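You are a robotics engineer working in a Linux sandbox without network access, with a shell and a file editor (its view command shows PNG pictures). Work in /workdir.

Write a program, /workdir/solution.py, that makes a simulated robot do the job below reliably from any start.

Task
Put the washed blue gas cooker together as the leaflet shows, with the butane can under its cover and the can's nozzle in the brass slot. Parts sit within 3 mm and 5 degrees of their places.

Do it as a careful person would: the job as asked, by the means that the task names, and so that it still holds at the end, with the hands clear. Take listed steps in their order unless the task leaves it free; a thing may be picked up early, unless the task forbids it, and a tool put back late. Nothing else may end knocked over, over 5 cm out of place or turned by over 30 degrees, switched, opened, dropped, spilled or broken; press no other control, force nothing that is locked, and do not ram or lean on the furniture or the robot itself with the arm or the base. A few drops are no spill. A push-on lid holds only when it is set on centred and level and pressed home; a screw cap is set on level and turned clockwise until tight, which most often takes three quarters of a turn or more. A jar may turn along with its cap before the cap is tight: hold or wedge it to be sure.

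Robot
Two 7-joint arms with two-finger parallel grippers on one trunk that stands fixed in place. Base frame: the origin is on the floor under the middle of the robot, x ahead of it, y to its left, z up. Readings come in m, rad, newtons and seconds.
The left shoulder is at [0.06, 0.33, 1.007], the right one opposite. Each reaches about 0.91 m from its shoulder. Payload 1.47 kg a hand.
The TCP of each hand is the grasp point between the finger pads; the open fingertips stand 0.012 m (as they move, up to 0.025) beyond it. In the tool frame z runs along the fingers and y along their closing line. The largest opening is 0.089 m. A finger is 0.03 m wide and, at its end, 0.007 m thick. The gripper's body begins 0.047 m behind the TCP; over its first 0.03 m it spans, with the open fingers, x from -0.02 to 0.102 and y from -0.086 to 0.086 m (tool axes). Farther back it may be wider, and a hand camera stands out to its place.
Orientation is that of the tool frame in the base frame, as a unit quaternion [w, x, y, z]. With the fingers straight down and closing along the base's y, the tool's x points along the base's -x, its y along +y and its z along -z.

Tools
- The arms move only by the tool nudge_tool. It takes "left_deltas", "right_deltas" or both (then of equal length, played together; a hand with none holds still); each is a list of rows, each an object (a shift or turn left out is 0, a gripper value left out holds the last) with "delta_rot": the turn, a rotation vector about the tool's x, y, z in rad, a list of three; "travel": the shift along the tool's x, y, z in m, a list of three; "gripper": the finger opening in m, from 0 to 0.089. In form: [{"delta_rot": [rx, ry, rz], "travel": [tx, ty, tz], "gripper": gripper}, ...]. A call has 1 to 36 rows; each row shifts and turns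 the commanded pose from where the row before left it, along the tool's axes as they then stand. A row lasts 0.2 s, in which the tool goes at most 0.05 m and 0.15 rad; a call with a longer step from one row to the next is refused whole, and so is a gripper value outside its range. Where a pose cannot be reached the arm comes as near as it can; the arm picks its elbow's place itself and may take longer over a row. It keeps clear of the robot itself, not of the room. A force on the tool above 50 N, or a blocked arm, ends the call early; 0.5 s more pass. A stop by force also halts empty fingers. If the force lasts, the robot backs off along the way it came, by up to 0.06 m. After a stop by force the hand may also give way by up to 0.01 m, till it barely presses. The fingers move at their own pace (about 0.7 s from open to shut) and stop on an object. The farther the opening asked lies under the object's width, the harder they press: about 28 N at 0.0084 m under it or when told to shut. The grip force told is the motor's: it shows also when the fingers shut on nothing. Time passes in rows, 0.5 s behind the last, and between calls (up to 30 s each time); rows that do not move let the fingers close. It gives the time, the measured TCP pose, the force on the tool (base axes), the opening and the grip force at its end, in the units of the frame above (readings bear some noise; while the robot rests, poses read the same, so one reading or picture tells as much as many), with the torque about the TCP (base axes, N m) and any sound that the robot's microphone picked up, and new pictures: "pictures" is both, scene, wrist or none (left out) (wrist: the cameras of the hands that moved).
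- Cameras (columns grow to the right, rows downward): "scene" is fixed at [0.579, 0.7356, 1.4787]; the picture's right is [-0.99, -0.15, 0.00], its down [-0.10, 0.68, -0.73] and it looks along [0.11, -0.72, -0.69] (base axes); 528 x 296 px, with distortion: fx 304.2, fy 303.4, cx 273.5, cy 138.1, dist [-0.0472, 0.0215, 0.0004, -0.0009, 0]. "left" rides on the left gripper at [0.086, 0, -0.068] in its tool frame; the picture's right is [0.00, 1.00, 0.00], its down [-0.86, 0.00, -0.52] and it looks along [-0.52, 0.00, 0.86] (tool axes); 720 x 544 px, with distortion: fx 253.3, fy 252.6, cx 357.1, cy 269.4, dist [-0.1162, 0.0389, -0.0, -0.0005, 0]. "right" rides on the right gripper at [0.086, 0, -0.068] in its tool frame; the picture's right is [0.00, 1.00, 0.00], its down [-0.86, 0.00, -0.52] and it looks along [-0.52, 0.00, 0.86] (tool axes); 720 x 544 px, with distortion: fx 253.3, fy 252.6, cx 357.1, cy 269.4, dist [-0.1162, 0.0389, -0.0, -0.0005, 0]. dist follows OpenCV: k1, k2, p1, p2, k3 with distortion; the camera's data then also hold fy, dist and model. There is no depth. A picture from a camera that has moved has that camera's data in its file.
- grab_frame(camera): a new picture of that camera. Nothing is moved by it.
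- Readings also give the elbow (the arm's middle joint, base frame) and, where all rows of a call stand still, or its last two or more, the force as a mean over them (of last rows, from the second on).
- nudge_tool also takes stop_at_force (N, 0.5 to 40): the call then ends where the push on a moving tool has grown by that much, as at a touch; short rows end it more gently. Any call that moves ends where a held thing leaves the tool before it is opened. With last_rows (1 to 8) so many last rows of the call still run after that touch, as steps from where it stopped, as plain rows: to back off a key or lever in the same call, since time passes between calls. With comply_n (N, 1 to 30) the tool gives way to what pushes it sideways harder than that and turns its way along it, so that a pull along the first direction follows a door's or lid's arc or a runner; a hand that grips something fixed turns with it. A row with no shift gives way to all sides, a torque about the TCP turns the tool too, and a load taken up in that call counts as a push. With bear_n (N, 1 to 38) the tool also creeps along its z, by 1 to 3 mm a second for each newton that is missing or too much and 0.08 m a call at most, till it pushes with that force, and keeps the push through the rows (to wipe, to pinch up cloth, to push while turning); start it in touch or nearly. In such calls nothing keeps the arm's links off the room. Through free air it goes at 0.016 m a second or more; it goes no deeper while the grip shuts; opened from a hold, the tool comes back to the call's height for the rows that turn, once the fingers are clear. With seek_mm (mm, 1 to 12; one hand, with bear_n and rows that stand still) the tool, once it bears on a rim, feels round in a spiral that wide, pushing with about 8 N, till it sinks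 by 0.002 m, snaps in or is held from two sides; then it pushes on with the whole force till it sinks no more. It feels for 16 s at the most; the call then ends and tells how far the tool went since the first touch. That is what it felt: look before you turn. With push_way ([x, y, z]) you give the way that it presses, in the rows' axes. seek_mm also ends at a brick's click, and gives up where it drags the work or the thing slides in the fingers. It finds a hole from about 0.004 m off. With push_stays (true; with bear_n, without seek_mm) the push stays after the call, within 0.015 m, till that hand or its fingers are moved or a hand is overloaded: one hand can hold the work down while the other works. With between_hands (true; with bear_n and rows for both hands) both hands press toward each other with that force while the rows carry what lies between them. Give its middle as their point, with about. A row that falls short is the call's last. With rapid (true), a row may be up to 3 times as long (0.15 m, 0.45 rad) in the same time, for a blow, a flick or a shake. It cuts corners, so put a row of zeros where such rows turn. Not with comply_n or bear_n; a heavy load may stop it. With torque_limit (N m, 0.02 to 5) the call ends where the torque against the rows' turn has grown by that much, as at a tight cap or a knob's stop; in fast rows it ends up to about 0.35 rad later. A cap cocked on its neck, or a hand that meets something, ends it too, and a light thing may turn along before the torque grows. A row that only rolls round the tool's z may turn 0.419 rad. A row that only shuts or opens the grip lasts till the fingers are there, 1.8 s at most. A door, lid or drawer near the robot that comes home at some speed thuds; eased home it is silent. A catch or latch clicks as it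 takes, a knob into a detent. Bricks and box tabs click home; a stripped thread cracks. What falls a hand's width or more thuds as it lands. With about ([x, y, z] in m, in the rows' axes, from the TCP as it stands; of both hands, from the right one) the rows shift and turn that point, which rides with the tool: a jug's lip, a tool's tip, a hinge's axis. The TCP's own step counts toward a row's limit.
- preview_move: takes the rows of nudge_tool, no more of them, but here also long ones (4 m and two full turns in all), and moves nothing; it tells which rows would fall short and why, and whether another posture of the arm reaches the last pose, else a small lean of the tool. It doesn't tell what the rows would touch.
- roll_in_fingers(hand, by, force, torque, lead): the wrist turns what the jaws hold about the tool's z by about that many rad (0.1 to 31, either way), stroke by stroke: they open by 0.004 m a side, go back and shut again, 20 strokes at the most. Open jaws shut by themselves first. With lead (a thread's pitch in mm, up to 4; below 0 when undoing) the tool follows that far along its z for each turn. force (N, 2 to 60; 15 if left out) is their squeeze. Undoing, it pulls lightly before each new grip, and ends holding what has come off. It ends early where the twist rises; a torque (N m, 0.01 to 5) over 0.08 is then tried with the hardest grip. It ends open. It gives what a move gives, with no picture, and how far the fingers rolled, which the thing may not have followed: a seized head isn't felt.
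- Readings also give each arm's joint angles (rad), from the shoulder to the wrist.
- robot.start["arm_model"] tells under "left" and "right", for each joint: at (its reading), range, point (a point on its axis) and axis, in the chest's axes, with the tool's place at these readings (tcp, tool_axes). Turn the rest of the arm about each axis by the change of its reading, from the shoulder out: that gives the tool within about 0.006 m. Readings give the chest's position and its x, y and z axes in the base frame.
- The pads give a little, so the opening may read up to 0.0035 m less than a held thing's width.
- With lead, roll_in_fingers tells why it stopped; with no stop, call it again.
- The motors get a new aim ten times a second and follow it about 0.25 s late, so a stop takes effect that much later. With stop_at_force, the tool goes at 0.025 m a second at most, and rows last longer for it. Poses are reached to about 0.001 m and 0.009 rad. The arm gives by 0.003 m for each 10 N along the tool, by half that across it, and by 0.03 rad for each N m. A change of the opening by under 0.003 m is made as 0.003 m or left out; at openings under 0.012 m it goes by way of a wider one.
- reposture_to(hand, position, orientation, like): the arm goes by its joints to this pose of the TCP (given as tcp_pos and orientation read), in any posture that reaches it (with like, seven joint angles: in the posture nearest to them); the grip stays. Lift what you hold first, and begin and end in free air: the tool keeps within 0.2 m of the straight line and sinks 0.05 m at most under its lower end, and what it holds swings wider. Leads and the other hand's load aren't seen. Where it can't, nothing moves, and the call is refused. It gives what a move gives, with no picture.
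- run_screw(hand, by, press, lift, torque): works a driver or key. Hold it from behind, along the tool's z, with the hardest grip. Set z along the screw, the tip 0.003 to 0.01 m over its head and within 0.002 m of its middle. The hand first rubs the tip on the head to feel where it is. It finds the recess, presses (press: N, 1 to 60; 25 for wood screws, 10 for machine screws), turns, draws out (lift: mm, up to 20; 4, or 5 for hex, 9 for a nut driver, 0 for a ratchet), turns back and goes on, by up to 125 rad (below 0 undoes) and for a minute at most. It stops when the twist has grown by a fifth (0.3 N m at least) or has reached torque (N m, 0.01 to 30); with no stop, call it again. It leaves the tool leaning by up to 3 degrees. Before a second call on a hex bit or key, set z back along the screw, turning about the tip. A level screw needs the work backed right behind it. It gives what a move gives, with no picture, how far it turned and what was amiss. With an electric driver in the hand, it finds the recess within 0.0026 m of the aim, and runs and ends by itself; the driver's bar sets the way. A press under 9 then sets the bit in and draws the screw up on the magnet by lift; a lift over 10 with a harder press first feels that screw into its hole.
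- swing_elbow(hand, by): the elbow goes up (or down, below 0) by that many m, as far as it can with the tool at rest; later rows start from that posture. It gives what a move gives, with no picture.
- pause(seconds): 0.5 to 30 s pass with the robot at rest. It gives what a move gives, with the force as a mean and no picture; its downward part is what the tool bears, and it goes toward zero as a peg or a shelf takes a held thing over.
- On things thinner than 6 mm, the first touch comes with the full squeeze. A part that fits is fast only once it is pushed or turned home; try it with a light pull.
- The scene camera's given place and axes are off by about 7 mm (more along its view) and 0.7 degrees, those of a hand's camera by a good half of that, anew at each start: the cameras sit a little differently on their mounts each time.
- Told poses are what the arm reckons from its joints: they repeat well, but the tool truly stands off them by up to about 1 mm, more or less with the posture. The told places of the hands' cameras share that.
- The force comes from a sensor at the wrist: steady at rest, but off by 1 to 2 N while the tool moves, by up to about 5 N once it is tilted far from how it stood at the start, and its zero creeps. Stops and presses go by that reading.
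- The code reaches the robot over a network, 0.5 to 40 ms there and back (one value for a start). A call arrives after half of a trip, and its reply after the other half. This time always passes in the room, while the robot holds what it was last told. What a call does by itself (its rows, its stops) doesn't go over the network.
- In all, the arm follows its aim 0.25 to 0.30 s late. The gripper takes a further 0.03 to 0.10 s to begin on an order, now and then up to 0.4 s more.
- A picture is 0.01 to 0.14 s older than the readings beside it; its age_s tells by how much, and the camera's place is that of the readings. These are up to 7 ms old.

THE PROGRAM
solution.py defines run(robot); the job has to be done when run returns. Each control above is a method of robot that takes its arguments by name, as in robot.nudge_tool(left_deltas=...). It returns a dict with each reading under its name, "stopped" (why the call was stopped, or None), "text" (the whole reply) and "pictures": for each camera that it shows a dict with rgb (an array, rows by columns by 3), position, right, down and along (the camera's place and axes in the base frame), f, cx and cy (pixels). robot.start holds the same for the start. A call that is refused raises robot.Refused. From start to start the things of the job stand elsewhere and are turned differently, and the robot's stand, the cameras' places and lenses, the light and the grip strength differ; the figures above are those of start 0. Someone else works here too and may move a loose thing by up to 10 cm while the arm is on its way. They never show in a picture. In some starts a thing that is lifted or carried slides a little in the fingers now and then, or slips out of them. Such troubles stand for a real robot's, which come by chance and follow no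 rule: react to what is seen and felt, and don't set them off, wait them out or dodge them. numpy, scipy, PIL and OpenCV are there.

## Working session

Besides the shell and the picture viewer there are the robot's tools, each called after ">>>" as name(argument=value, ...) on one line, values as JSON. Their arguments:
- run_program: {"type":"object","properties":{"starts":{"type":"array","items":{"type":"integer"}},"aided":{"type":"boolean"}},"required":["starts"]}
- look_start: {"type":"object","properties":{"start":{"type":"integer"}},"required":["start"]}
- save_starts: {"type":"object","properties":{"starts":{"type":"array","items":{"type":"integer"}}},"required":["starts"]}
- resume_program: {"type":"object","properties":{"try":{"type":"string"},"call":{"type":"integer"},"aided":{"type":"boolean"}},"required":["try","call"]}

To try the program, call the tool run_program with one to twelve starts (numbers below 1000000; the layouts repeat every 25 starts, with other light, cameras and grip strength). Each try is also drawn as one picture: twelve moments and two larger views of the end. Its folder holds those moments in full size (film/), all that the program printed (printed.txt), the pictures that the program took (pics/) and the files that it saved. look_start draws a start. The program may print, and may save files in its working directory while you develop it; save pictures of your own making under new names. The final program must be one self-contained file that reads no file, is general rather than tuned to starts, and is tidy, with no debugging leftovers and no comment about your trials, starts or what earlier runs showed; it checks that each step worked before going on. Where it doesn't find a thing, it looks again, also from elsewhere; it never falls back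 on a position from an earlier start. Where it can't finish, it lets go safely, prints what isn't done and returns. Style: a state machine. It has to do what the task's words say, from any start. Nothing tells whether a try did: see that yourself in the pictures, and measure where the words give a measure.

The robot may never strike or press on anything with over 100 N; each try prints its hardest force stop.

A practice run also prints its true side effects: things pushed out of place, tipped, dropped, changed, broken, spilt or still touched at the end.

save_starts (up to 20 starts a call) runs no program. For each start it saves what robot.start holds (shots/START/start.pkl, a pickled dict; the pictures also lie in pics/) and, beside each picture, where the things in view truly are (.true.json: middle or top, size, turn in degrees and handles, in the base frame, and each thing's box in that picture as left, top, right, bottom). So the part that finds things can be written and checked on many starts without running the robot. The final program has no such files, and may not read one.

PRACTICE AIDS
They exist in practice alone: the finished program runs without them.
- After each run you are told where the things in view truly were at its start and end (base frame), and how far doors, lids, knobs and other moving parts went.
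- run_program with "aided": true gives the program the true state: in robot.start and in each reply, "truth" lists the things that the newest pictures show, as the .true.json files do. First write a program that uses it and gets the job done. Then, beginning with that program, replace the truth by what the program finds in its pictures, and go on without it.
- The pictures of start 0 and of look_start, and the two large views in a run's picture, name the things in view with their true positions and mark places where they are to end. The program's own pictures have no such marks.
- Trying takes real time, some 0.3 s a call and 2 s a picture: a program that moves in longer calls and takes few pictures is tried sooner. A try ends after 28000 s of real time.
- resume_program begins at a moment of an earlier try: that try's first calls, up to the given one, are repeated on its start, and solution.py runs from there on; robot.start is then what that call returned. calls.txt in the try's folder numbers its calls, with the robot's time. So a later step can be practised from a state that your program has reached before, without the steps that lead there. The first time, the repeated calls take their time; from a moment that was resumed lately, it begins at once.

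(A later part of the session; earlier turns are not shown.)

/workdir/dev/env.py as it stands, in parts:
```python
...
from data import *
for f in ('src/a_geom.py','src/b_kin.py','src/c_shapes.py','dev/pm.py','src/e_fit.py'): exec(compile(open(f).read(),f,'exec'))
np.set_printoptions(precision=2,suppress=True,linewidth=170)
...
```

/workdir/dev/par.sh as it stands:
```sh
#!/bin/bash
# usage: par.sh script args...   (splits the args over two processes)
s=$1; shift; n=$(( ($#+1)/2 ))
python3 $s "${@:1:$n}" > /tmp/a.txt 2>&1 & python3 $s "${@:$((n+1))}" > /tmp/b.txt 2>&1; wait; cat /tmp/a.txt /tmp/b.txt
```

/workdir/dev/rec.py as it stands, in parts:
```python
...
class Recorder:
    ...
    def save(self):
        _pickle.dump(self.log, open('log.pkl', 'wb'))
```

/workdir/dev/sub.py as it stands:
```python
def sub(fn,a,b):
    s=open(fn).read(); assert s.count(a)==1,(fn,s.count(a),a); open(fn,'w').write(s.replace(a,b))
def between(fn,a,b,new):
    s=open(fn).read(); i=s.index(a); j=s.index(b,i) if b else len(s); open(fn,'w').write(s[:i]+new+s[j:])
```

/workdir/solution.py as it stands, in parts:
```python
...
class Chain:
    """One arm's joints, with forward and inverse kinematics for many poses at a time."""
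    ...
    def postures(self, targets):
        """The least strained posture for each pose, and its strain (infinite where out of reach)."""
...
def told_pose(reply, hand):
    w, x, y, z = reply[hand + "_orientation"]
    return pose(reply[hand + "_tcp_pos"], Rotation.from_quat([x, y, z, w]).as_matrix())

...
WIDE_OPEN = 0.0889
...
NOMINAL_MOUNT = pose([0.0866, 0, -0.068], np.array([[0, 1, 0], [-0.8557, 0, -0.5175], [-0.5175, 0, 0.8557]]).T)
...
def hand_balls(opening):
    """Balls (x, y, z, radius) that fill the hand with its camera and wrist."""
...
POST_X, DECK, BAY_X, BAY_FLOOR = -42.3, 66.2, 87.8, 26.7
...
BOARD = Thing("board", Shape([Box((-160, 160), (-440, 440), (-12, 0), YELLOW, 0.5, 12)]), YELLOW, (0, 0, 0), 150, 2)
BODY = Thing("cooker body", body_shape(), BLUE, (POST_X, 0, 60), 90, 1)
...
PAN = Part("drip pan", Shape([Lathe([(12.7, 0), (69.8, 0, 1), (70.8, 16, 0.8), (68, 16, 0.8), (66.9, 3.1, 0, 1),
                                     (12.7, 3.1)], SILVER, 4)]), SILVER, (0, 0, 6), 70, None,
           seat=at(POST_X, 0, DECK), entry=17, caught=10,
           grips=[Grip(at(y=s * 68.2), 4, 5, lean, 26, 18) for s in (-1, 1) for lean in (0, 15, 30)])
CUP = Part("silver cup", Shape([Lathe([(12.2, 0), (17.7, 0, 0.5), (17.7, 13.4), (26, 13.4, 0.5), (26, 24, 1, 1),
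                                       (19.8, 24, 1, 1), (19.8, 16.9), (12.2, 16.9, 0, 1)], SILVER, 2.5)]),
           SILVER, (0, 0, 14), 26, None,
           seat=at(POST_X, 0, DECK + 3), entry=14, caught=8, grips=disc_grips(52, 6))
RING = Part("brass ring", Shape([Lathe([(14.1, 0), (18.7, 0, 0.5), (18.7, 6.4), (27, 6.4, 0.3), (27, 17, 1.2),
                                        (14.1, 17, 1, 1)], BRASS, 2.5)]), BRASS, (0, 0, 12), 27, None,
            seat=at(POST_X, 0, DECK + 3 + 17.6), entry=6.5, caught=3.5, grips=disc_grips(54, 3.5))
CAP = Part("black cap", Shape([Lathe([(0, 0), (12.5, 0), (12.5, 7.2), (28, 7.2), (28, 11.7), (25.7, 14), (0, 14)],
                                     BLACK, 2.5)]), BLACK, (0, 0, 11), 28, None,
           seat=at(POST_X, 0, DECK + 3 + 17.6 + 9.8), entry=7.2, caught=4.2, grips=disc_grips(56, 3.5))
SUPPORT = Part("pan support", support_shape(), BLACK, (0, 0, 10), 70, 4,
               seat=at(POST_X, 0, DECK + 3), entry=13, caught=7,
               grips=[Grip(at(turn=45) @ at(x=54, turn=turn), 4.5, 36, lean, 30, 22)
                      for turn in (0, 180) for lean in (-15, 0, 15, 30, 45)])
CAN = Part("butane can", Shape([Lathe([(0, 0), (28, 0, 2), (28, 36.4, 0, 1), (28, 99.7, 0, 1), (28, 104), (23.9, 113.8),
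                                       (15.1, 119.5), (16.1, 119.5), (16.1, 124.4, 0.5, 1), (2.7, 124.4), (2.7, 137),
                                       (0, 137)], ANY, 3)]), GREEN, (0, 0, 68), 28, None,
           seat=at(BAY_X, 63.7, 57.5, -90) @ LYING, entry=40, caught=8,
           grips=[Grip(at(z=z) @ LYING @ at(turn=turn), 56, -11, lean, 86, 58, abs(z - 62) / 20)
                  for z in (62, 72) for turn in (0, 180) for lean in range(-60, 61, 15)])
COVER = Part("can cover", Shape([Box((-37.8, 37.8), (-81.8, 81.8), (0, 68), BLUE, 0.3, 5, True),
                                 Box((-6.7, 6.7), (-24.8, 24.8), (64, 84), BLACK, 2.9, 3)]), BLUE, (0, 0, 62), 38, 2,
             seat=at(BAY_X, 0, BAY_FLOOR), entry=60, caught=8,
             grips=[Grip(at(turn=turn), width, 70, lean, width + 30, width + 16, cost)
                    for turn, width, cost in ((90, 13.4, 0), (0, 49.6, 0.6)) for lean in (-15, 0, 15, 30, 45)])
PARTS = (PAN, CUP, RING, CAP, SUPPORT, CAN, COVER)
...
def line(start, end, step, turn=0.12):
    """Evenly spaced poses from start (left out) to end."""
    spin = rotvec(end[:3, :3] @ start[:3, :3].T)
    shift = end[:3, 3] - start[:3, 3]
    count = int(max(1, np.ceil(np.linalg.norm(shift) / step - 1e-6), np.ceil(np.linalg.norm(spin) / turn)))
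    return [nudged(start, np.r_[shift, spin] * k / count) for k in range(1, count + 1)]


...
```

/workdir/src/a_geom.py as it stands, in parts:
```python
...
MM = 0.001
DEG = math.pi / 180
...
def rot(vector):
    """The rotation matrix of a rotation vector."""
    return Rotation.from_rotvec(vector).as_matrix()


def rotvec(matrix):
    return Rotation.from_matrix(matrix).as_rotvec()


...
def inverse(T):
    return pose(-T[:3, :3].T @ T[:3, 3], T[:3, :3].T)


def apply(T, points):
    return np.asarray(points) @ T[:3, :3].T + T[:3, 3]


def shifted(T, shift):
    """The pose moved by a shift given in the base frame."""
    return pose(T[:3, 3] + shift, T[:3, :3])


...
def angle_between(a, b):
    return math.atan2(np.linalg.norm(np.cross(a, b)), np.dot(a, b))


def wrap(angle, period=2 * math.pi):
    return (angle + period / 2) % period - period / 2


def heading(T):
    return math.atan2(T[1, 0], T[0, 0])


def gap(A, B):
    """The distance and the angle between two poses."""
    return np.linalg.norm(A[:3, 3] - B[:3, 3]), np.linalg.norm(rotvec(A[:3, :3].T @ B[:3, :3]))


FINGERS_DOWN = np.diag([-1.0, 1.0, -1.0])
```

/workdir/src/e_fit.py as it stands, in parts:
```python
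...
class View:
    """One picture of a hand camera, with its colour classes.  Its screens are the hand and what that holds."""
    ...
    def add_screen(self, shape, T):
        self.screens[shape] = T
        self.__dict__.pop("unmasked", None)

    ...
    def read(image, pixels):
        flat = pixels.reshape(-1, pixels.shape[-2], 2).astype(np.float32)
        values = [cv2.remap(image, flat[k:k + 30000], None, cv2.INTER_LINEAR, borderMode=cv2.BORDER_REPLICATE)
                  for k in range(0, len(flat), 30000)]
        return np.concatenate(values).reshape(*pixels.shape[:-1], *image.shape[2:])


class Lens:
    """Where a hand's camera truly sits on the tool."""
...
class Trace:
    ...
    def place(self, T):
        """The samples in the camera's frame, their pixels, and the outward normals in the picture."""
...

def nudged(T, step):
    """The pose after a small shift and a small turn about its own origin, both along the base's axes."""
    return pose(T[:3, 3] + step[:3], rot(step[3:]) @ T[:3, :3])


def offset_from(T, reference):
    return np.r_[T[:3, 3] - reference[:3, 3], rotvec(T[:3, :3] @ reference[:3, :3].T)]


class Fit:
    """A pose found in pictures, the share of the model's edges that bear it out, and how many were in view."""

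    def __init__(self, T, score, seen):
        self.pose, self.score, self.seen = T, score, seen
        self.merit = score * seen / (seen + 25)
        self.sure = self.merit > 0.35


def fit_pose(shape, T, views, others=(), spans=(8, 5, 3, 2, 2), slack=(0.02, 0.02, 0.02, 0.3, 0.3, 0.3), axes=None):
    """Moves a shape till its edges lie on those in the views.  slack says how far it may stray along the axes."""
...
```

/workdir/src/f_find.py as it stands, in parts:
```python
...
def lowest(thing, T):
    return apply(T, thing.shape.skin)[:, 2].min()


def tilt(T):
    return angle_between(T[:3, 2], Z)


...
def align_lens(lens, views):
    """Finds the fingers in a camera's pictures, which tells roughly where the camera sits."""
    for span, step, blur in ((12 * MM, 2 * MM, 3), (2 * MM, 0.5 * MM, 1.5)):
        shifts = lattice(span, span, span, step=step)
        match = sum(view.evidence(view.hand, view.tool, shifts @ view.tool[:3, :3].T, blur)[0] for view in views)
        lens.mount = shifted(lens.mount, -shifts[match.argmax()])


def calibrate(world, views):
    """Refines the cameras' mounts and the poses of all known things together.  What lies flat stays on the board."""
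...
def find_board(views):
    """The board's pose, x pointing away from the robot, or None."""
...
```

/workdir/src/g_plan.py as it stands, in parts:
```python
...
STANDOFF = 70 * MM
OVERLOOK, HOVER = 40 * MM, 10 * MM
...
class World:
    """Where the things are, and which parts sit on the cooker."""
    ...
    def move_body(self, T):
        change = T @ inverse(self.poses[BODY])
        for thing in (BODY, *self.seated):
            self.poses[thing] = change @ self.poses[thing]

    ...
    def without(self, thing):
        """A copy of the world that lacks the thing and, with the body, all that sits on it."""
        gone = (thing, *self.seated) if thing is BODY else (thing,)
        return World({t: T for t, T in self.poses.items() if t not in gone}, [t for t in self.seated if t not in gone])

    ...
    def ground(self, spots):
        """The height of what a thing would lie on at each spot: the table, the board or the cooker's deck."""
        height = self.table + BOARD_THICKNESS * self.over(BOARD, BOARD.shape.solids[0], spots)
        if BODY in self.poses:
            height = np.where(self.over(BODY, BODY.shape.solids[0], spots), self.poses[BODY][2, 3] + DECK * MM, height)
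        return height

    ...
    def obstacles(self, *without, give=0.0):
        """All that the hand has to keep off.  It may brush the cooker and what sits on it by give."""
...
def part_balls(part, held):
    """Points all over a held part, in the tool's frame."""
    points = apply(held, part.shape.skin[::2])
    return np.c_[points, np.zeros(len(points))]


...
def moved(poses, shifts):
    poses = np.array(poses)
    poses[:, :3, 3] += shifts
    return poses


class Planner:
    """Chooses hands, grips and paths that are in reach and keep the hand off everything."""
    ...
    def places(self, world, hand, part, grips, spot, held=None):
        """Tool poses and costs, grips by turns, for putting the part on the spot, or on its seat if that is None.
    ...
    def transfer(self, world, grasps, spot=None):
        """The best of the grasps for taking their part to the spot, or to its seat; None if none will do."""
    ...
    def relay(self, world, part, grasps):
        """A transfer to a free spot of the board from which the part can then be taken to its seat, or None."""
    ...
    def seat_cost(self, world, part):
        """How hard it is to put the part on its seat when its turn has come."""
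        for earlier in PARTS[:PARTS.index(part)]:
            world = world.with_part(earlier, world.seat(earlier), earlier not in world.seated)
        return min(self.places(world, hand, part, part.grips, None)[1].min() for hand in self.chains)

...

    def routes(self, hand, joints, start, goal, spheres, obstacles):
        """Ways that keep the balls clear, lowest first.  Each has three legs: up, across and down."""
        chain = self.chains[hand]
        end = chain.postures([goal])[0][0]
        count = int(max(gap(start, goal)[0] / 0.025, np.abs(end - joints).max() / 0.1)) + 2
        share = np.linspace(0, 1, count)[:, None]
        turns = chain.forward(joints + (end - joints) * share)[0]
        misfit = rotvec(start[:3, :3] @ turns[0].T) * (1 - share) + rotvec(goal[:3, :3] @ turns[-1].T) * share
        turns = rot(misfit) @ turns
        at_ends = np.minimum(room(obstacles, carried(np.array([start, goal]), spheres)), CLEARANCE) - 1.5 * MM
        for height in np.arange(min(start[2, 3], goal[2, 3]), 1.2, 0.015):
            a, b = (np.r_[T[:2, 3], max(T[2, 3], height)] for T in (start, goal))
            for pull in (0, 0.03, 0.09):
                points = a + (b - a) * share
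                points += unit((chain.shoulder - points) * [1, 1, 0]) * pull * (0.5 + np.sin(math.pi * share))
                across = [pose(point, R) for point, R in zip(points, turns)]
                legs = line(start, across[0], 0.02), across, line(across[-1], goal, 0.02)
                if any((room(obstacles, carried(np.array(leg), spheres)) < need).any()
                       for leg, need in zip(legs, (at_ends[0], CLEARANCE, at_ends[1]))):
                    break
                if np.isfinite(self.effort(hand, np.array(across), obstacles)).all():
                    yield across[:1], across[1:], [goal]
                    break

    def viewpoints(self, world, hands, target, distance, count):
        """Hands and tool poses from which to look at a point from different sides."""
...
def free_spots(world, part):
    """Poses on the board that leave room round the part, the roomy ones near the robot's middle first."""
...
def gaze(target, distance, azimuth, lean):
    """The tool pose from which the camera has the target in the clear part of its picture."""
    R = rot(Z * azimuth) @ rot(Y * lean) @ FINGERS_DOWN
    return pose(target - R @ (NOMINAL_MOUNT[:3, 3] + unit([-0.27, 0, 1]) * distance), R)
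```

```bash
cd /workdir && cat > src/h_arm.py <<'EOF'

# ------------------------------------------------------------------------------------------------ motion

FREE_STEP, LOADED_STEP, NEAR_STEP, TOUCH_STEP = 0.04, 0.025, 0.005, 0.0015


class Setback(Exception):
    """A step did not go as it should."""


class Arm:
    """One arm.  Each move is reckoned from the measured pose, so that errors do not add up."""

    def __init__(self, robot, hand):
        self.robot, self.hand, self.reply = robot, hand, robot.start
        self.lens = Lens()
        self.side = 1 if hand == "left" else -1
        self.parking = pose([0.33, self.side * 0.47, 1.1], rot(Z * (math.pi - self.side * 0.5)) @ FINGERS_DOWN)

    @property
    def pose(self):
        return told_pose(self.reply, self.hand)

    @property
    def joints(self):
        return np.array(self.reply[self.hand + "_joint angles"])

    @property
    def opening(self):
        return float(np.clip(self.reply[self.hand + "_opening"], 0, WIDE_OPEN))

    def rows(self, path):
        steps = [inverse(a) @ b for a, b in zip([self.pose, *path], path)]
        return [{"travel": step[:3, 3].tolist(), "delta_rot": rotvec(step[:3, :3]).tolist()} for step in steps]

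    def nudge(self, rows, **options):
        self.reply = self.robot.nudge_tool(**{self.hand + "_deltas": rows}, **options)
        return self.reply["stopped"]

    def can_follow(self, path):
        rows = self.rows(path[::-math.ceil(len(path) / 36)][::-1])
        return not self.robot.preview_move(**{self.hand + "_deltas": rows}).get(self.hand + " hand would fall short")

    def follow(self, corners, step, **options):
        """Moves along straight lines through the poses.  Returns why the arm stopped early, or None."""
        path = [T for a, b in zip([self.pose, *corners], corners) for T in line(a, b, step)]
        for k in range(0, len(path), 36):
            piece = path[k:k + 36]
            stopped = self.nudge(self.rows(piece), **options)
            distance, angle = gap(self.pose, piece[-1])
            if stopped or distance > 12 * MM or angle > 4 * DEG:
                return stopped or "the arm fell short"
        return None

    def move(self, goal, step, **options):
        stopped = self.follow([goal], step, **options)
        if stopped:
            raise Setback(stopped)

    def trim(self, goal, tolerance, **options):
        """Takes out the small miss that friction in the joints leaves after a move."""
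        for _ in range(4):
            distance, angle = gap(self.pose, goal)
            if distance < tolerance and angle < 0.6 * DEG:
                break
            self.move(goal, NEAR_STEP, **options)

    def set_fingers(self, opening):
        self.nudge([{"gripper": float(opening)}])
        self.nudge([{"travel": [0.0, 0.0, 0.0]}] * 2)

    def reposture(self, goal, joints):
        """Goes by the joints; False where the robot finds no way."""
        x, y, z, w = Rotation.from_matrix(goal[:3, :3]).as_quat()
        try:
            self.reply = self.robot.reposture_to(hand=self.hand, position=goal[:3, 3].tolist(),
                                                 orientation=[w, x, y, z], like=joints.tolist())
        except self.robot.Refused:
            return False
        return not self.reply["stopped"] and gap(self.pose, goal)[0] < 12 * MM

    def look(self):
        self.nudge([{"travel": [0.0, 0.0, 0.0]}] * 2, pictures="wrist")
        return View(self.reply["pictures"][self.hand], self.opening, self.lens)
EOF
cat >> src/a_geom.py <<'EOF'
EOF
python - <<'EOF'
exec(open('dev/sub.py').read())
s=open('src/e_fit.py').read()
i=s.index('def nudged'); j=s.index('class Fit')
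block=s[i:j]; open('src/e_fit.py','w').write(s[:i]+s[j:])
sub('src/a_geom.py','FINGERS_DOWN =',block+'''def line(start, end, step):
    """Evenly spaced poses from start (left out) to end."""
    change = offset_from(end, start)
    count = math.ceil(max(1, np.linalg.norm(change[:3]) / step, np.linalg.norm(change[3:]) / min(0.14, 8 * step)))
    return [nudged(start, change * k / count) for k in range(1, count + 1)]


FINGERS_DOWN =''')
sub('src/g_plan.py','def routes(self, hand, joints, start, goal, spheres, obstacles):','def routes(self, hand, joints, start, goal, spheres, obstacles, floor=0.0):')
sub('src/g_plan.py','np.arange(min(start[2, 3], goal[2, 3]), 1.2, 0.015)','np.arange(max(floor, min(start[2, 3], goal[2, 3])), 1.25, 0.015)')
EOF
cat > src/i_job.py <<'EOF'

# ------------------------------------------------------------------------------------- the state machine

SEARCH_ORDER = (BODY, COVER, CAN, PAN, SUPPORT, RING, CAP, CUP)
MOST_STEPS, MOST_GRASPS, MOST_SEARCHES, MOST_INSERTIONS = 400, 8, 3, 7
ABOVE_ALL = 0.21


class State(enum.Enum):
    """Each state is carried out by the method of Job that bears its name, and that returns the next state."""
    SURVEY, SEARCH, PLAN, APPROACH, GRASP, DRAG, LIFT, CARRY, ALIGN, INSERT = range(10)
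    RELEASE, INSPECT, PUT_ASIDE, RECOVER, REVIEW, GIVE_UP, END = range(10, 17)


class Job:
    def __init__(self, robot):
        self.arms = {hand: Arm(robot, hand) for hand in ("left", "right")}
        self.planner = Planner({hand: Chain(robot.start, hand) for hand in self.arms})
        self.world = World()
        self.task = None          # the transfer in hand
        self.held = None          # the pose of the held part in the tool's frame
        self.turn = None          # which of the part's like turns it is to be put down in
        self.origin = None        # where the held part was taken from
        self.insertions = 0
        self.missing = {}         # the things that are lost, and the points where they were last seen
        self.shunned = collections.defaultdict(list)
        self.grasps, self.searches = collections.Counter(), collections.Counter()
        self.done = False

    def run(self):
        state = State.SURVEY
        for step in itertools.count():
            if state is State.END:
                return
            try:
                state = self.carry_out(State.GIVE_UP if step > MOST_STEPS else state)
            except Setback as setback:
                print(f"Setback in {state.name}: {setback}")
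                state = State.RECOVER

    def carry_out(self, state):
        return getattr(self, state.name.lower())()

    # ---- helpers

    @property
    def arm(self):
        return self.arms[self.task.hand]

    @property
    def part(self):
        return self.task.part

    @property
    def target(self):
        """The pose in which the held part is to end."""
        return (self.world.seat(self.part) if self.task.spot is None else self.task.spot) @ self.turn

    def tool_at(self, height):
        """The tool's pose that has the held part at a height over its target."""
        return shifted(self.target @ inverse(self.held), Z * height)

    def hop(self, arm, goal):
        q, strain = self.planner.chains[arm.hand].postures([goal])
        return np.isfinite(strain[0]) and arm.reposture(goal, q[0])

    def travel(self, arm, goal):
        """Takes a hand and its load to the goal over all that is in the way; the other arm makes room first."""
        if goal is not arm.parking:
            for other in self.arms.values():
                if other is not arm and gap(other.pose, other.parking)[0] > 0.03:
                    self.travel(other, other.parking)
        loaded = self.held is not None and arm is self.arm
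        load = part_balls(self.part, self.held) if loaded else np.zeros((1, 4))
        spheres, step = np.vstack([hand_balls(round(arm.opening, 3)), load]), LOADED_STEP if loaded else FREE_STEP
        routes = functools.partial(self.planner.routes, arm.hand, arm.joints, arm.pose, goal, spheres, self.world.obstacles())
        for legs in itertools.islice(routes(), 3):
            if arm.can_follow(sum(legs, [])):
                for leg in legs:
                    stopped = max(gap(arm.pose, leg[-1])) > 2 * MM and arm.follow(leg, step)
                    if stopped:
                        raise Setback(stopped)
                return
        for up, across, _ in routes(self.world.table + ABOVE_ALL + 0.02 + np.linalg.norm(load[:, :3], axis=1).max()):
            arm.move(up[0], step)
            if self.hop(arm, across[-1]):
                return arm.move(goal, step)
            break
        raise Setback("there is no clear way")

    def look(self, arm):
        view = arm.look()
        if self.held is not None and arm is self.arm:
            view.add_screen(self.part.shape, view.tool @ self.held)
        return view

    def look_at(self, point, distance, count):
        """Pictures of a point from different sides, taken by the loaded hand if there is one."""
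        hands = list(self.arms) if self.held is None else [self.task.hand]
        views = []
        for hand, tool in self.planner.viewpoints(self.world, hands, point, distance, count):
            self.travel(self.arms[hand], tool)
            views.append(self.look(self.arms[hand]))
        return views

    def note(self, thing, fit):
        """Takes a new sighting into the world, or gives the thing up for lost.  Returns how far it has moved."""
        old = self.world.poses.get(thing)
        if fit is None:
            if old is not None:
                self.missing[thing] = apply(old, thing.shape.middle)
                if thing is not BODY:
                    self.world = self.world.without(thing)
            return np.inf
        self.missing.pop(thing, None)
        if thing is BODY and old is not None:
            self.world.move_body(fit.pose)
        self.world.poses[thing] = fit.pose
        return np.inf if old is None else gap(old, fit.pose)[0]

    def refresh(self, views, but=None):
        """Finds anew each loose thing that the views show not to be where it was.  True if there was one."""
        changed = False
        for thing in SEARCH_ORDER:
            if thing is not but and thing in self.world.poses and thing not in self.world.seated:
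                fit = fit_pose(thing.shape, self.world.poses[thing], views, self.world.others(thing), (4, 2), [2 * MM] * 3 + [0.03] * 3)
                if fit.seen > 30 and fit.score < 0.3:
                    changed |= self.note(thing, refind(thing, self.world, views)) > 5 * MM
        return changed

    def measure_hold(self, view):
        """Measures how the part sits between the fingers."""
        fit = fit_held(self.part, self.held, self.world, view)
        if fit.sure:
            self.held = inverse(view.tool) @ fit.pose
            view.add_screen(self.part.shape, fit.pose)
        elif self.arm.opening < max(self.task.grip.width - 8 * MM, 6 * MM):
            self.held = None
            raise Setback(f"the {self.part.name} is not in the hand")

    def seating_error(self, part, views):
        """The part's fit on the cooker, and its miss as a share of what is allowed."""
        seat, others = self.world.seat(part), self.world.others(part)
        starts = [self.world.poses[part], *(shifted(self.world.poses[part], Z * h * MM) for h in (4, 8, 14))]
        fit = max((fit_pose(part.shape, T, views, others, slack=[5 * MM] * 3 + [0.1] * 3) for T in starts), key=lambda fit: fit.merit)
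        distance = np.linalg.norm(apply(fit.pose, part.shape.middle) - apply(seat, part.shape.middle))
        angle = angle_between(fit.pose[:3, 2], seat[:3, 2]) if part.round else min(gap(fit.pose, seat @ T)[1] for T in part.turns)
        return fit, max(distance / (2.5 * MM), angle / (4 * DEG)) if fit.sure else np.inf

    # ---- states

    def survey(self):
        """Looks over the table with both hands, and finds the board, the cooker and its parts."""
        views = []
        self.searches[BOARD] += 1
        wider = 0.06 * (self.searches[BOARD] - 1)
        self.hop(self.arms["right"], self.arms["right"].parking)
        for arm in self.arms.values():
            mine = []
            for y, azimuth, lean in ((0.36, 10, 15), (0.02, -60, 10), (0.16, 50, 20)):
                point = np.array([0.62, arm.side * y, WORKTOP])
                self.hop(arm, gaze(point, 0.33 + wider, (180 + arm.side * azimuth) * DEG, lean * DEG))
                mine.append(arm.look())
            self.hop(arm, arm.parking)
            align_lens(arm.lens, mine)
            views += mine
        board = find_board(views)
        if board is None:
            return State.SURVEY if self.searches[BOARD] < MOST_SEARCHES else State.GIVE_UP
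        self.world.poses[BOARD] = board
        for thing in SEARCH_ORDER:
            self.missing[thing] = board[:3, 3]
            self.note(thing, find(thing, self.world, views))
            if thing in (BODY, SEARCH_ORDER[-1]):
                calibrate(self.world, views)
        return State.PLAN

    def search(self):
        """Looks for a lost thing: first round where it was last seen, then all along the board."""
        thing = min(self.missing, key=lambda thing: (self.searches[thing], SEARCH_ORDER.index(thing)))
        self.searches[thing] += 1
        board, views = self.world.poses[BOARD], []
        sweep = [apply(board, (x, y, 0)) for x in (0, -0.14) for y in (0.38, 0.13, -0.13, -0.38)]
        rounds = [([self.missing[thing]], 0.22 + 0.04 * self.searches[thing], 3), (sweep[:4], 0.28, 2), (sweep[4:], 0.3, 1)]
        for points, distance, count in rounds:
            for point in points:
                views += self.look_at(point, distance, count)
            self.refresh(views, but=thing)
            world = self.world.without(thing)
            fits = [find(thing, world, views, toppled) for toppled in (False, True)[:1 + (thing is not BODY)]]
            if any(fits):
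                self.note(thing, max(filter(None, fits), key=lambda fit: fit.merit))
                self.searches[thing] = 0
                break
        return State.PLAN if self.held is None else State.CARRY

    def plan(self):
        """Chooses what to move next, and how."""
        left = [part for part in PARTS if part not in self.world.seated]
        if not left:
            return State.REVIEW
        part, needed = left[0], {BODY, left[0]} & set(self.missing)
        if any(self.searches[thing] >= MOST_SEARCHES for thing in needed) or self.grasps[part] >= MOST_GRASPS:
            return State.GIVE_UP
        if needed or any(not self.searches[thing] for thing in self.missing):
            return State.SEARCH
        self.task = None
        if CUP in left and self.grasps[BODY] < MOST_GRASPS:
            beyond = [later for later in left if self.planner.seat_cost(self.world, later) > 5]
            self.task = beyond and self.planner.drag(self.world, beyond)
        if not self.task:
            grasps = self.planner.grasps(self.world, part, self.shunned[part])
            self.task = self.planner.transfer(self.world, grasps) or self.planner.relay(self.world, part, grasps)
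        return State.APPROACH if self.task else State.GIVE_UP

    def approach(self):
        """Brings the hand before the part and looks whether all is still as it was."""
        arm, part, pick = self.arm, self.part, self.task.pick
        self.travel(arm, pick @ pose(-STANDOFF * Z))
        views, before = [self.look(arm)], self.world.poses[part]
        strayed = self.note(part, refind(part, self.world, views))
        if self.refresh(views, but=part) or strayed > 6 * MM:
            return State.PLAN
        tools = self.world.poses[part] @ part.turns @ self.task.grip.tool
        self.task = self.task._replace(pick=min(tools, key=lambda tool: gap(tool, pick)[1]))
        return State.GRASP if gap(self.task.pick, pick)[1] < 10 * DEG else State.PLAN

    def grasp(self):
        arm, part, grip, pick = self.arm, self.part, self.task.grip, self.task.pick
        self.grasps[part] += 1
        arm.set_fingers(grip.wide)
        stopped = (arm.follow([pick @ pose(-Z * d) for d in (STANDOFF - 5 * MM, 25 * MM)], NEAR_STEP, stop_at_force=5)
                   or arm.follow([pick], 0.003, stop_at_force=5))
        if not stopped or gap(arm.pose, pick)[0] < 2.5 * MM:
            arm.set_fingers(0)
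            if -6 * MM < arm.opening - grip.width < 3 * MM:
                if part is BODY:
                    return State.DRAG
                self.origin = self.world.poses.pop(part)
                self.held = inverse(arm.pose) @ self.origin
                return State.LIFT
            arm.set_fingers(grip.wide)
        self.shunned[part].append(pick)
        arm.move(pick @ pose(-STANDOFF * Z), 2 * NEAR_STEP)
        raise Setback(f"the {part.name} was not grasped")

    def drag(self):
        """Slides the cooker nearer by its post."""
        arm = self.arm
        shift = (self.task.spot - self.world.poses[BODY])[:3, 3] * [1, 1, 0]
        start = arm.pose
        arm.follow([shifted(start, shift)], NEAR_STEP, stop_at_force=25)
        self.world.move_body(shifted(self.world.poses[BODY], (arm.pose - start)[:3, 3] * [1, 1, 0]))
        arm.set_fingers(self.task.grip.loose)
        arm.move(shifted(arm.pose, Z * 0.08), 2 * NEAR_STEP)
        arm.set_fingers(WIDE_OPEN)
        self.note(BODY, refind(BODY, self.world, [self.look(arm)]))
        return State.PLAN

    def lift(self):
        arm = self.arm
        arm.move(shifted(arm.pose, Z * 0.04), NEAR_STEP, stop_at_force=15)
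        self.measure_hold(self.look(arm))
        self.insertions = 0
        return State.CARRY

    def carry(self):
        """Takes the part high over its target, and looks whether the cooker is still there."""
        arm, part, task = self.arm, self.part, self.task
        if task.spot is None and BODY in self.missing:
            return State.SEARCH if self.searches[BODY] < MOST_SEARCHES else State.PUT_ASIDE
        tools, cost = (a[0] for a in self.planner.places(self.world, task.hand, part, [task.grip], task.spot, self.held))
        cost += [0.1 * gap(tool, arm.pose)[1] for tool in tools]
        if not np.isfinite(cost.min()):
            return State.PUT_ASIDE
        self.turn = part.turns[cost.argmin()]
        self.travel(arm, self.tool_at(part.entry + OVERLOOK))
        view = self.look(arm)
        self.measure_hold(view)
        if task.spot is None and self.note(BODY, refind(BODY, self.world, [view])) > 6 * MM:
            return State.CARRY
        return State.ALIGN if gap(arm.pose, self.tool_at(part.entry + OVERLOOK))[1] < 8 * DEG else State.CARRY

    def align(self):
        """Close over the seat, measures the part and the cooker in one picture."""
        arm, part = self.arm, self.part
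        if self.task.spot is not None:
            return State.INSERT
        goal = self.tool_at(part.entry + HOVER)
        arm.move(goal, NEAR_STEP, stop_at_force=5)
        view = self.look(arm)
        self.measure_hold(view)
        self.note(BODY, refind(BODY, self.world, [view]))
        distance, angle = gap(goal, self.tool_at(part.entry + HOVER))
        if BODY in self.missing or distance > 8 * MM or angle > 8 * DEG:
            return State.CARRY
        return State.ALIGN if distance > 3 * MM else State.INSERT

    def insert(self):
        """Lowers the part till it bears, and goes by the depth whether it is in."""
        arm, part, seating = self.arm, self.part, self.task.spot is None
        aside = np.zeros(3)
        if self.insertions and seating:
            aside = rot(Z * 2.4 * self.insertions) @ X * math.sqrt(self.insertions) * 0.9 * MM
        self.insertions += 1
        over = shifted(self.tool_at(part.entry + 4 * MM if seating else 10 * MM), aside)
        if not arm.follow([over], NEAR_STEP, stop_at_force=5):
            arm.trim(over, 0.35 * MM, stop_at_force=5)
            arm.follow([shifted(self.tool_at(-5 * MM), aside)], TOUCH_STEP, stop_at_force=3.5)
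        height = (arm.pose - self.tool_at(0))[2, 3]
        if height < (part.caught if seating else 8 * MM):
            return State.RELEASE
        arm.move(shifted(arm.pose, Z * max(part.entry + HOVER - height, 5 * MM)), NEAR_STEP)
        return State.ALIGN if seating and self.insertions < MOST_INSERTIONS else State.PUT_ASIDE

    def release(self):
        arm, part = self.arm, self.part
        self.world.poses[part], self.held = self.target, None
        arm.set_fingers(self.task.grip.loose)
        arm.move(shifted(arm.pose, Z * (part.entry + OVERLOOK)), NEAR_STEP, stop_at_force=8)
        arm.set_fingers(WIDE_OPEN)
        return State.INSPECT

    def inspect(self):
        """Checks that the part lies as it should, from more sides if the first look leaves a doubt."""
        part, views = self.part, [self.look(self.arm)]
        if self.task.spot is not None:
            self.note(part, refind(part, self.world, views))
            return State.PLAN
        for again in (False, True):
            if again:
                views += self.look_at(apply(self.world.seat(part), part.shape.middle), 0.17, 2)
            self.note(BODY, refind(BODY, self.world, views))
            fit, error = self.seating_error(part, views)
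            if error < 1:
                self.world.seated.append(part)
                print(f"The {part.name} is in place.")
                return State.PLAN
        self.note(part, fit if fit.sure else None)
        return State.PLAN

    def put_aside(self):
        """Finds a free spot for a part that cannot be seated as it is held."""
        task = self.task
        self.shunned[self.part].append(task.pick)
        spots = sorted(free_spots(self.world, self.part), key=lambda spot: gap(spot, self.origin)[0])
        for spot in spots[:60]:
            if (task.spot is None or gap(spot, task.spot)[0] > 0.03) and np.isfinite(
                    self.planner.places(self.world, task.hand, self.part, [task.grip], spot, self.held)[1].min()):
                self.task = task._replace(spot=spot)
                return State.CARRY
        return State.GIVE_UP

    def recover(self):
        """After a setback: backs off upward, and looks at how things stand now."""
        if self.task is None:
            return State.PLAN
        arm, part = self.arm, self.part
        where = apply(arm.pose @ self.held, part.shape.middle) if self.held is not None else arm.pose[:3, 3]
        arm.follow([shifted(arm.pose, Z * 0.04)], NEAR_STEP, stop_at_force=15)
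        if self.held is not None:
            self.measure_hold(self.look(arm))
            return State.CARRY
        arm.set_fingers(WIDE_OPEN)
        self.missing[part] = np.r_[where[:2], self.world.ground(where[:2]) + 0.01]
        if part is not BODY and part not in self.world.seated:
            self.world = self.world.without(part)
        return State.SEARCH

    def review(self):
        """Looks the finished cooker over and clears the hands."""
        views = self.look_at(apply(self.world.poses[BODY], (0, 0, DECK * MM)), 0.24, 2)
        self.note(BODY, refind(BODY, self.world, views))
        for part in (SUPPORT, CAP, COVER):
            fit, error = self.seating_error(part, views)
            if error > 1.3:
                self.world.seated.remove(part)
                self.note(part, fit if fit.sure else None)
                return State.PLAN
        for arm in self.arms.values():
            self.travel(arm, arm.parking)
        print("The cooker is put together.")
        return State.END

    def give_up(self):
        """Sets down what is held, clears the hands and tells what is not done."""
        print("Not done:", ", ".join(part.name for part in PARTS if part not in self.world.seated) or "the last check")
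        if self.held is not None:
            arm = self.arm
            arm.follow([shifted(arm.pose, -Z * (lowest(self.part, arm.pose @ self.held) - self.world.table))], 0.003, stop_at_force=4)
            arm.set_fingers(self.task.grip.loose)
            arm.follow([shifted(arm.pose, Z * 0.1)], NEAR_STEP, stop_at_force=10)
            self.held = None
        return State.END


def run(robot):
    Job(robot).run()
EOF
cat > dev/hook.py <<'EOF'

# ---- development only
import time as _time
_LOG=open('dev.log','w'); _TRUTH={}
def _log(*a): print(*a,file=_LOG,flush=True)
np.set_printoptions(precision=1,suppress=True,linewidth=200)
_NAMES={BODY:'blue cooker body',PAN:'round drip pan',SUPPORT:'black pan support',CUP:'silver burner cup',RING:'brass flame ring',CAP:'black burner cap',CAN:'green butane can',COVER:'blue can cover'}
def _err(th,T):
    t=_TRUTH.get(_NAMES.get(th))
    if t is None: return ''
    c=apply(T,th.shape.middle if th is not BODY else [0,-0.009,0.0413]); d=(c-t['centre'])/MM
    return f"err{d} yaw{wrap(heading(T)-t['yaw']*DEG,th.period)/DEG if not th.round else 0:.1f} tilt{tilt(T)/DEG:.1f}/{t['tilt']}"
class _Rec(Recorder):
    def _keep(self,name,kw,r):
        super()._keep(name,kw,r)
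        if r.get('truth') and r.get('pictures'): _TRUTH.clear(); _TRUTH.update({t['name']:t for t in r['truth']})
        n=len(self.log)-1
        if name=='preview_move':
            for k,v in r.items():
                if 'short' in k and v: _log('   preview short',str(v)[:150])
        elif name=='reposture_to': _log(f'   #{n} reposture',r['stopped'] or '')
        elif r.get('stopped'):
            h='left' if 'left_deltas' in kw else 'right'
            _log(f"   #{n} stopped: {r['stopped'][:170]} F{np.array(r[h+'_force'])} open{r[h+'_opening']*1000:.1f}")
_refind,_fit_held,_find=refind,fit_held,find
def refind(th,w,v):
    f=_refind(th,w,v); _log('   refind',th.name,f and f'm{f.merit:.2f} s{f.seen:.0f} moved{(f.pose-w.poses[th])[:3,3]/MM if th in w.poses else 0} {_err(th,f.pose)}'); return f
def find(th,w,v,*a):
    f=_find(th,w,v,*a); _log('   find',th.name,a,f and f'm{f.merit:.2f} s{f.seen:.0f} at{f.pose[:3,3]*1000} {_err(th,f.pose)}'); return f
def fit_held(p,held,w,v):
    f=_fit_held(p,held,w,v); o=offset_from(inverse(v.tool)@f.pose,held)
    _log('   held',f'm{f.merit:.2f} s{f.seen:.0f} change{o[:3]/MM}{o[3:]/DEG} {_err(p,f.pose)}'); return f
class _Job(Job):
    def carry_out(self,state):
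        t=self.task; r=self.arms['left'].robot; t0=_time.process_time()
        _log(f"#{len(r.log)-1} {state.name}",*([t.part.name,t.hand,f'cost{t.cost:.1f} lean{angle_between(-t.pick[:3,2],Z)/DEG:.0f} spot={t.spot is not None}'] if state is State.APPROACH else []))
        try: s=super().carry_out(state)
        except Setback as e: _log('   SETBACK',e); raise
        if state is State.GRASP: _log(f'   opening {self.arm.opening*1000:.1f} miss{(self.arm.pose-t.pick)[:3,3]/MM}')
        if state is State.INSERT: _log(f"   at{(self.arm.pose-self.tool_at(0))[:3,3]/MM} F{np.array(self.arm.reply[t.hand+'_force'])}")
        if state is State.SURVEY and BOARD in self.world.poses:
            _log('   board',self.world.poses[BOARD][:3,3]*1000,*[(a.lens.mount-NOMINAL_MOUNT)[:3,3]/MM for a in self.arms.values()])
        return s
    def seating_error(self,part,views):
        f,e=super().seating_error(part,views); B=self.world.poses[BODY]
        _log(f"   seating {part.name} e{e:.2f} m{f.merit:.2f} s{f.seen:.0f} off{B[:3,:3].T@(apply(f.pose,part.shape.middle)-apply(self.world.seat(part),part.shape.middle))/MM} {_err(part,f.pose)}"); return f,e
def run(robot):
    robot=_Rec(robot)
    try: _Job(robot).run()
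    except Exception: _log(traceback.format_exc()); print('CRASH')
    finally: robot.save()
EOF
cat > dev/build.sh <<'EOF'
#!/bin/bash
cd /workdir; if [ "$1" = final ]; then cat src/*.py > solution.py; else cat src/*.py dev/rec.py dev/hook.py $1 > solution.py; fi; python -c "import solution"
EOF
chmod +x dev/build.sh; dev/build.sh; dev/par.sh dev/f1.py runs/010_start25 runs/010_start26 runs/010_start27 runs/010_start28
```

```text
start25 17s     body 0.51 0.6mm | pan 0.78 0.9mm | cup 0.72 0.8mm t34/35 | ring 0.79 1.2mm | cap 0.85 0.6mm | support 0.82 0.8mm | can 0.85 0.9mm | cover 0.76 0.9mm | board  2.4mm
start26 19s     body 0.57 1.4mm | pan 0.70 1.7mm | cup 0.77 1.4mm t60/59 | ring 0.75 1.0mm | cap 0.71 1.8mm t14/11 | support 0.83 0.6mm | can 0.62 0.4mm | cover 0.63 0.5mm | board  1.2mm
start27 19s     body 0.56 0.9mm t2/2 | pan 0.69 0.3mm | cup 0.81 0.2mm | ring 0.81 0.7mm | cap 0.90 0.2mm | support 0.77 0.7mm | can 0.80 0.7mm | cover 0.72 0.7mm | board  1.4mm
start28 17s     body 0.66 1.1mm | pan 0.67 0.8mm | cup 0.72 0.8mm | ring 0.82 1.2mm | cap 0.82 2.2mm t28/29 | support 0.67 1.2mm | can 0.81 1.1mm | cover 0.61 1.2mm | board  1.5mm
```

>>> run_program(starts=[25], aided=true)

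```text
start 25: the program ran to its end; ended at 1089 s after 628 calls; force stops 0; side effects: none; picture: runs/011_start25/film.png
truly, at the start (base frame, m): blue cooker body middle [0.69, -0.009, 0.793], turned -91.0 degrees; round drip pan middle [0.779, 0.223, 0.76], turned -91.0 degrees; black pan support middle [0.763, -0.246, 0.78], turned -91.0 degrees; silver burner cup middle [0.53, 0.054, 0.76], turned 78.0 degrees; brass flame ring middle [0.729, 0.388, 0.76], turned 160.0 degrees; black burner cap middle [0.644, 0.36, 0.759], turned 81.0 degrees; green butane can middle [0.631, -0.209, 0.82], turned 39.0 degrees; blue can cover middle [0.633, -0.368, 0.794], turned 84.0 degrees; yellow prep board middle [0.699, -0.01, 0.746], turned -91.0 degrees
truly, at the end (base frame, m): blue cooker body middle [0.69, -0.009, 0.793], turned -91.0 degrees; round drip pan middle [0.7, 0.033, 0.826], turned -94.0 degrees; black pan support middle [0.699, 0.033, 0.849], turned -91.0 degrees; silver burner cup middle [0.7, 0.032, 0.833], turned -150.0 degrees; brass flame ring middle [0.7, 0.033, 0.847], turned -161.0 degrees; black burner cap middle [0.659, 0.219, 0.759], turned 15.0 degrees; blue can cover middle [0.696, -0.097, 0.82], turned -91.0 degrees; yellow prep board middle [0.699, -0.01, 0.746], turned -91.0 degrees
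The drip pan is in place.
The silver cup is in place.
Setback in LIFT: stopped in row 9 (left hand): the held thing left the tool; the commanded pose is now the measured one
Setback in RECOVER: the brass ring is not in the hand
Setback in CARRY: stopped in row 9 (left hand): the held thing left the tool; the commanded pose is now the measured one
Setback in RECOVER: the brass ring is not in the hand
The brass ring is in place.
Setback in CARRY: stopped in row 7 (left hand): the held thing left the tool; the commanded pose is now the measured one
Setback in RECOVER: the black cap is not in the hand
Setback in LIFT: the black cap is not in the hand
The black cap is in place.
Setback in LIFT: stopped in row 9 (right hand): the held thing left the tool; the commanded pose is now the measured one
Setback in RECOVER: the pan support is not in the hand
The pan support is in place.
The butane can is in place.
The can cover is in place.
Setback in SEARCH: stopped in row 19 (right hand): the held thing left the tool; the commanded pose is now the measured one
Setback in RECOVER: the black cap is not in the hand
Not done: black cap
```

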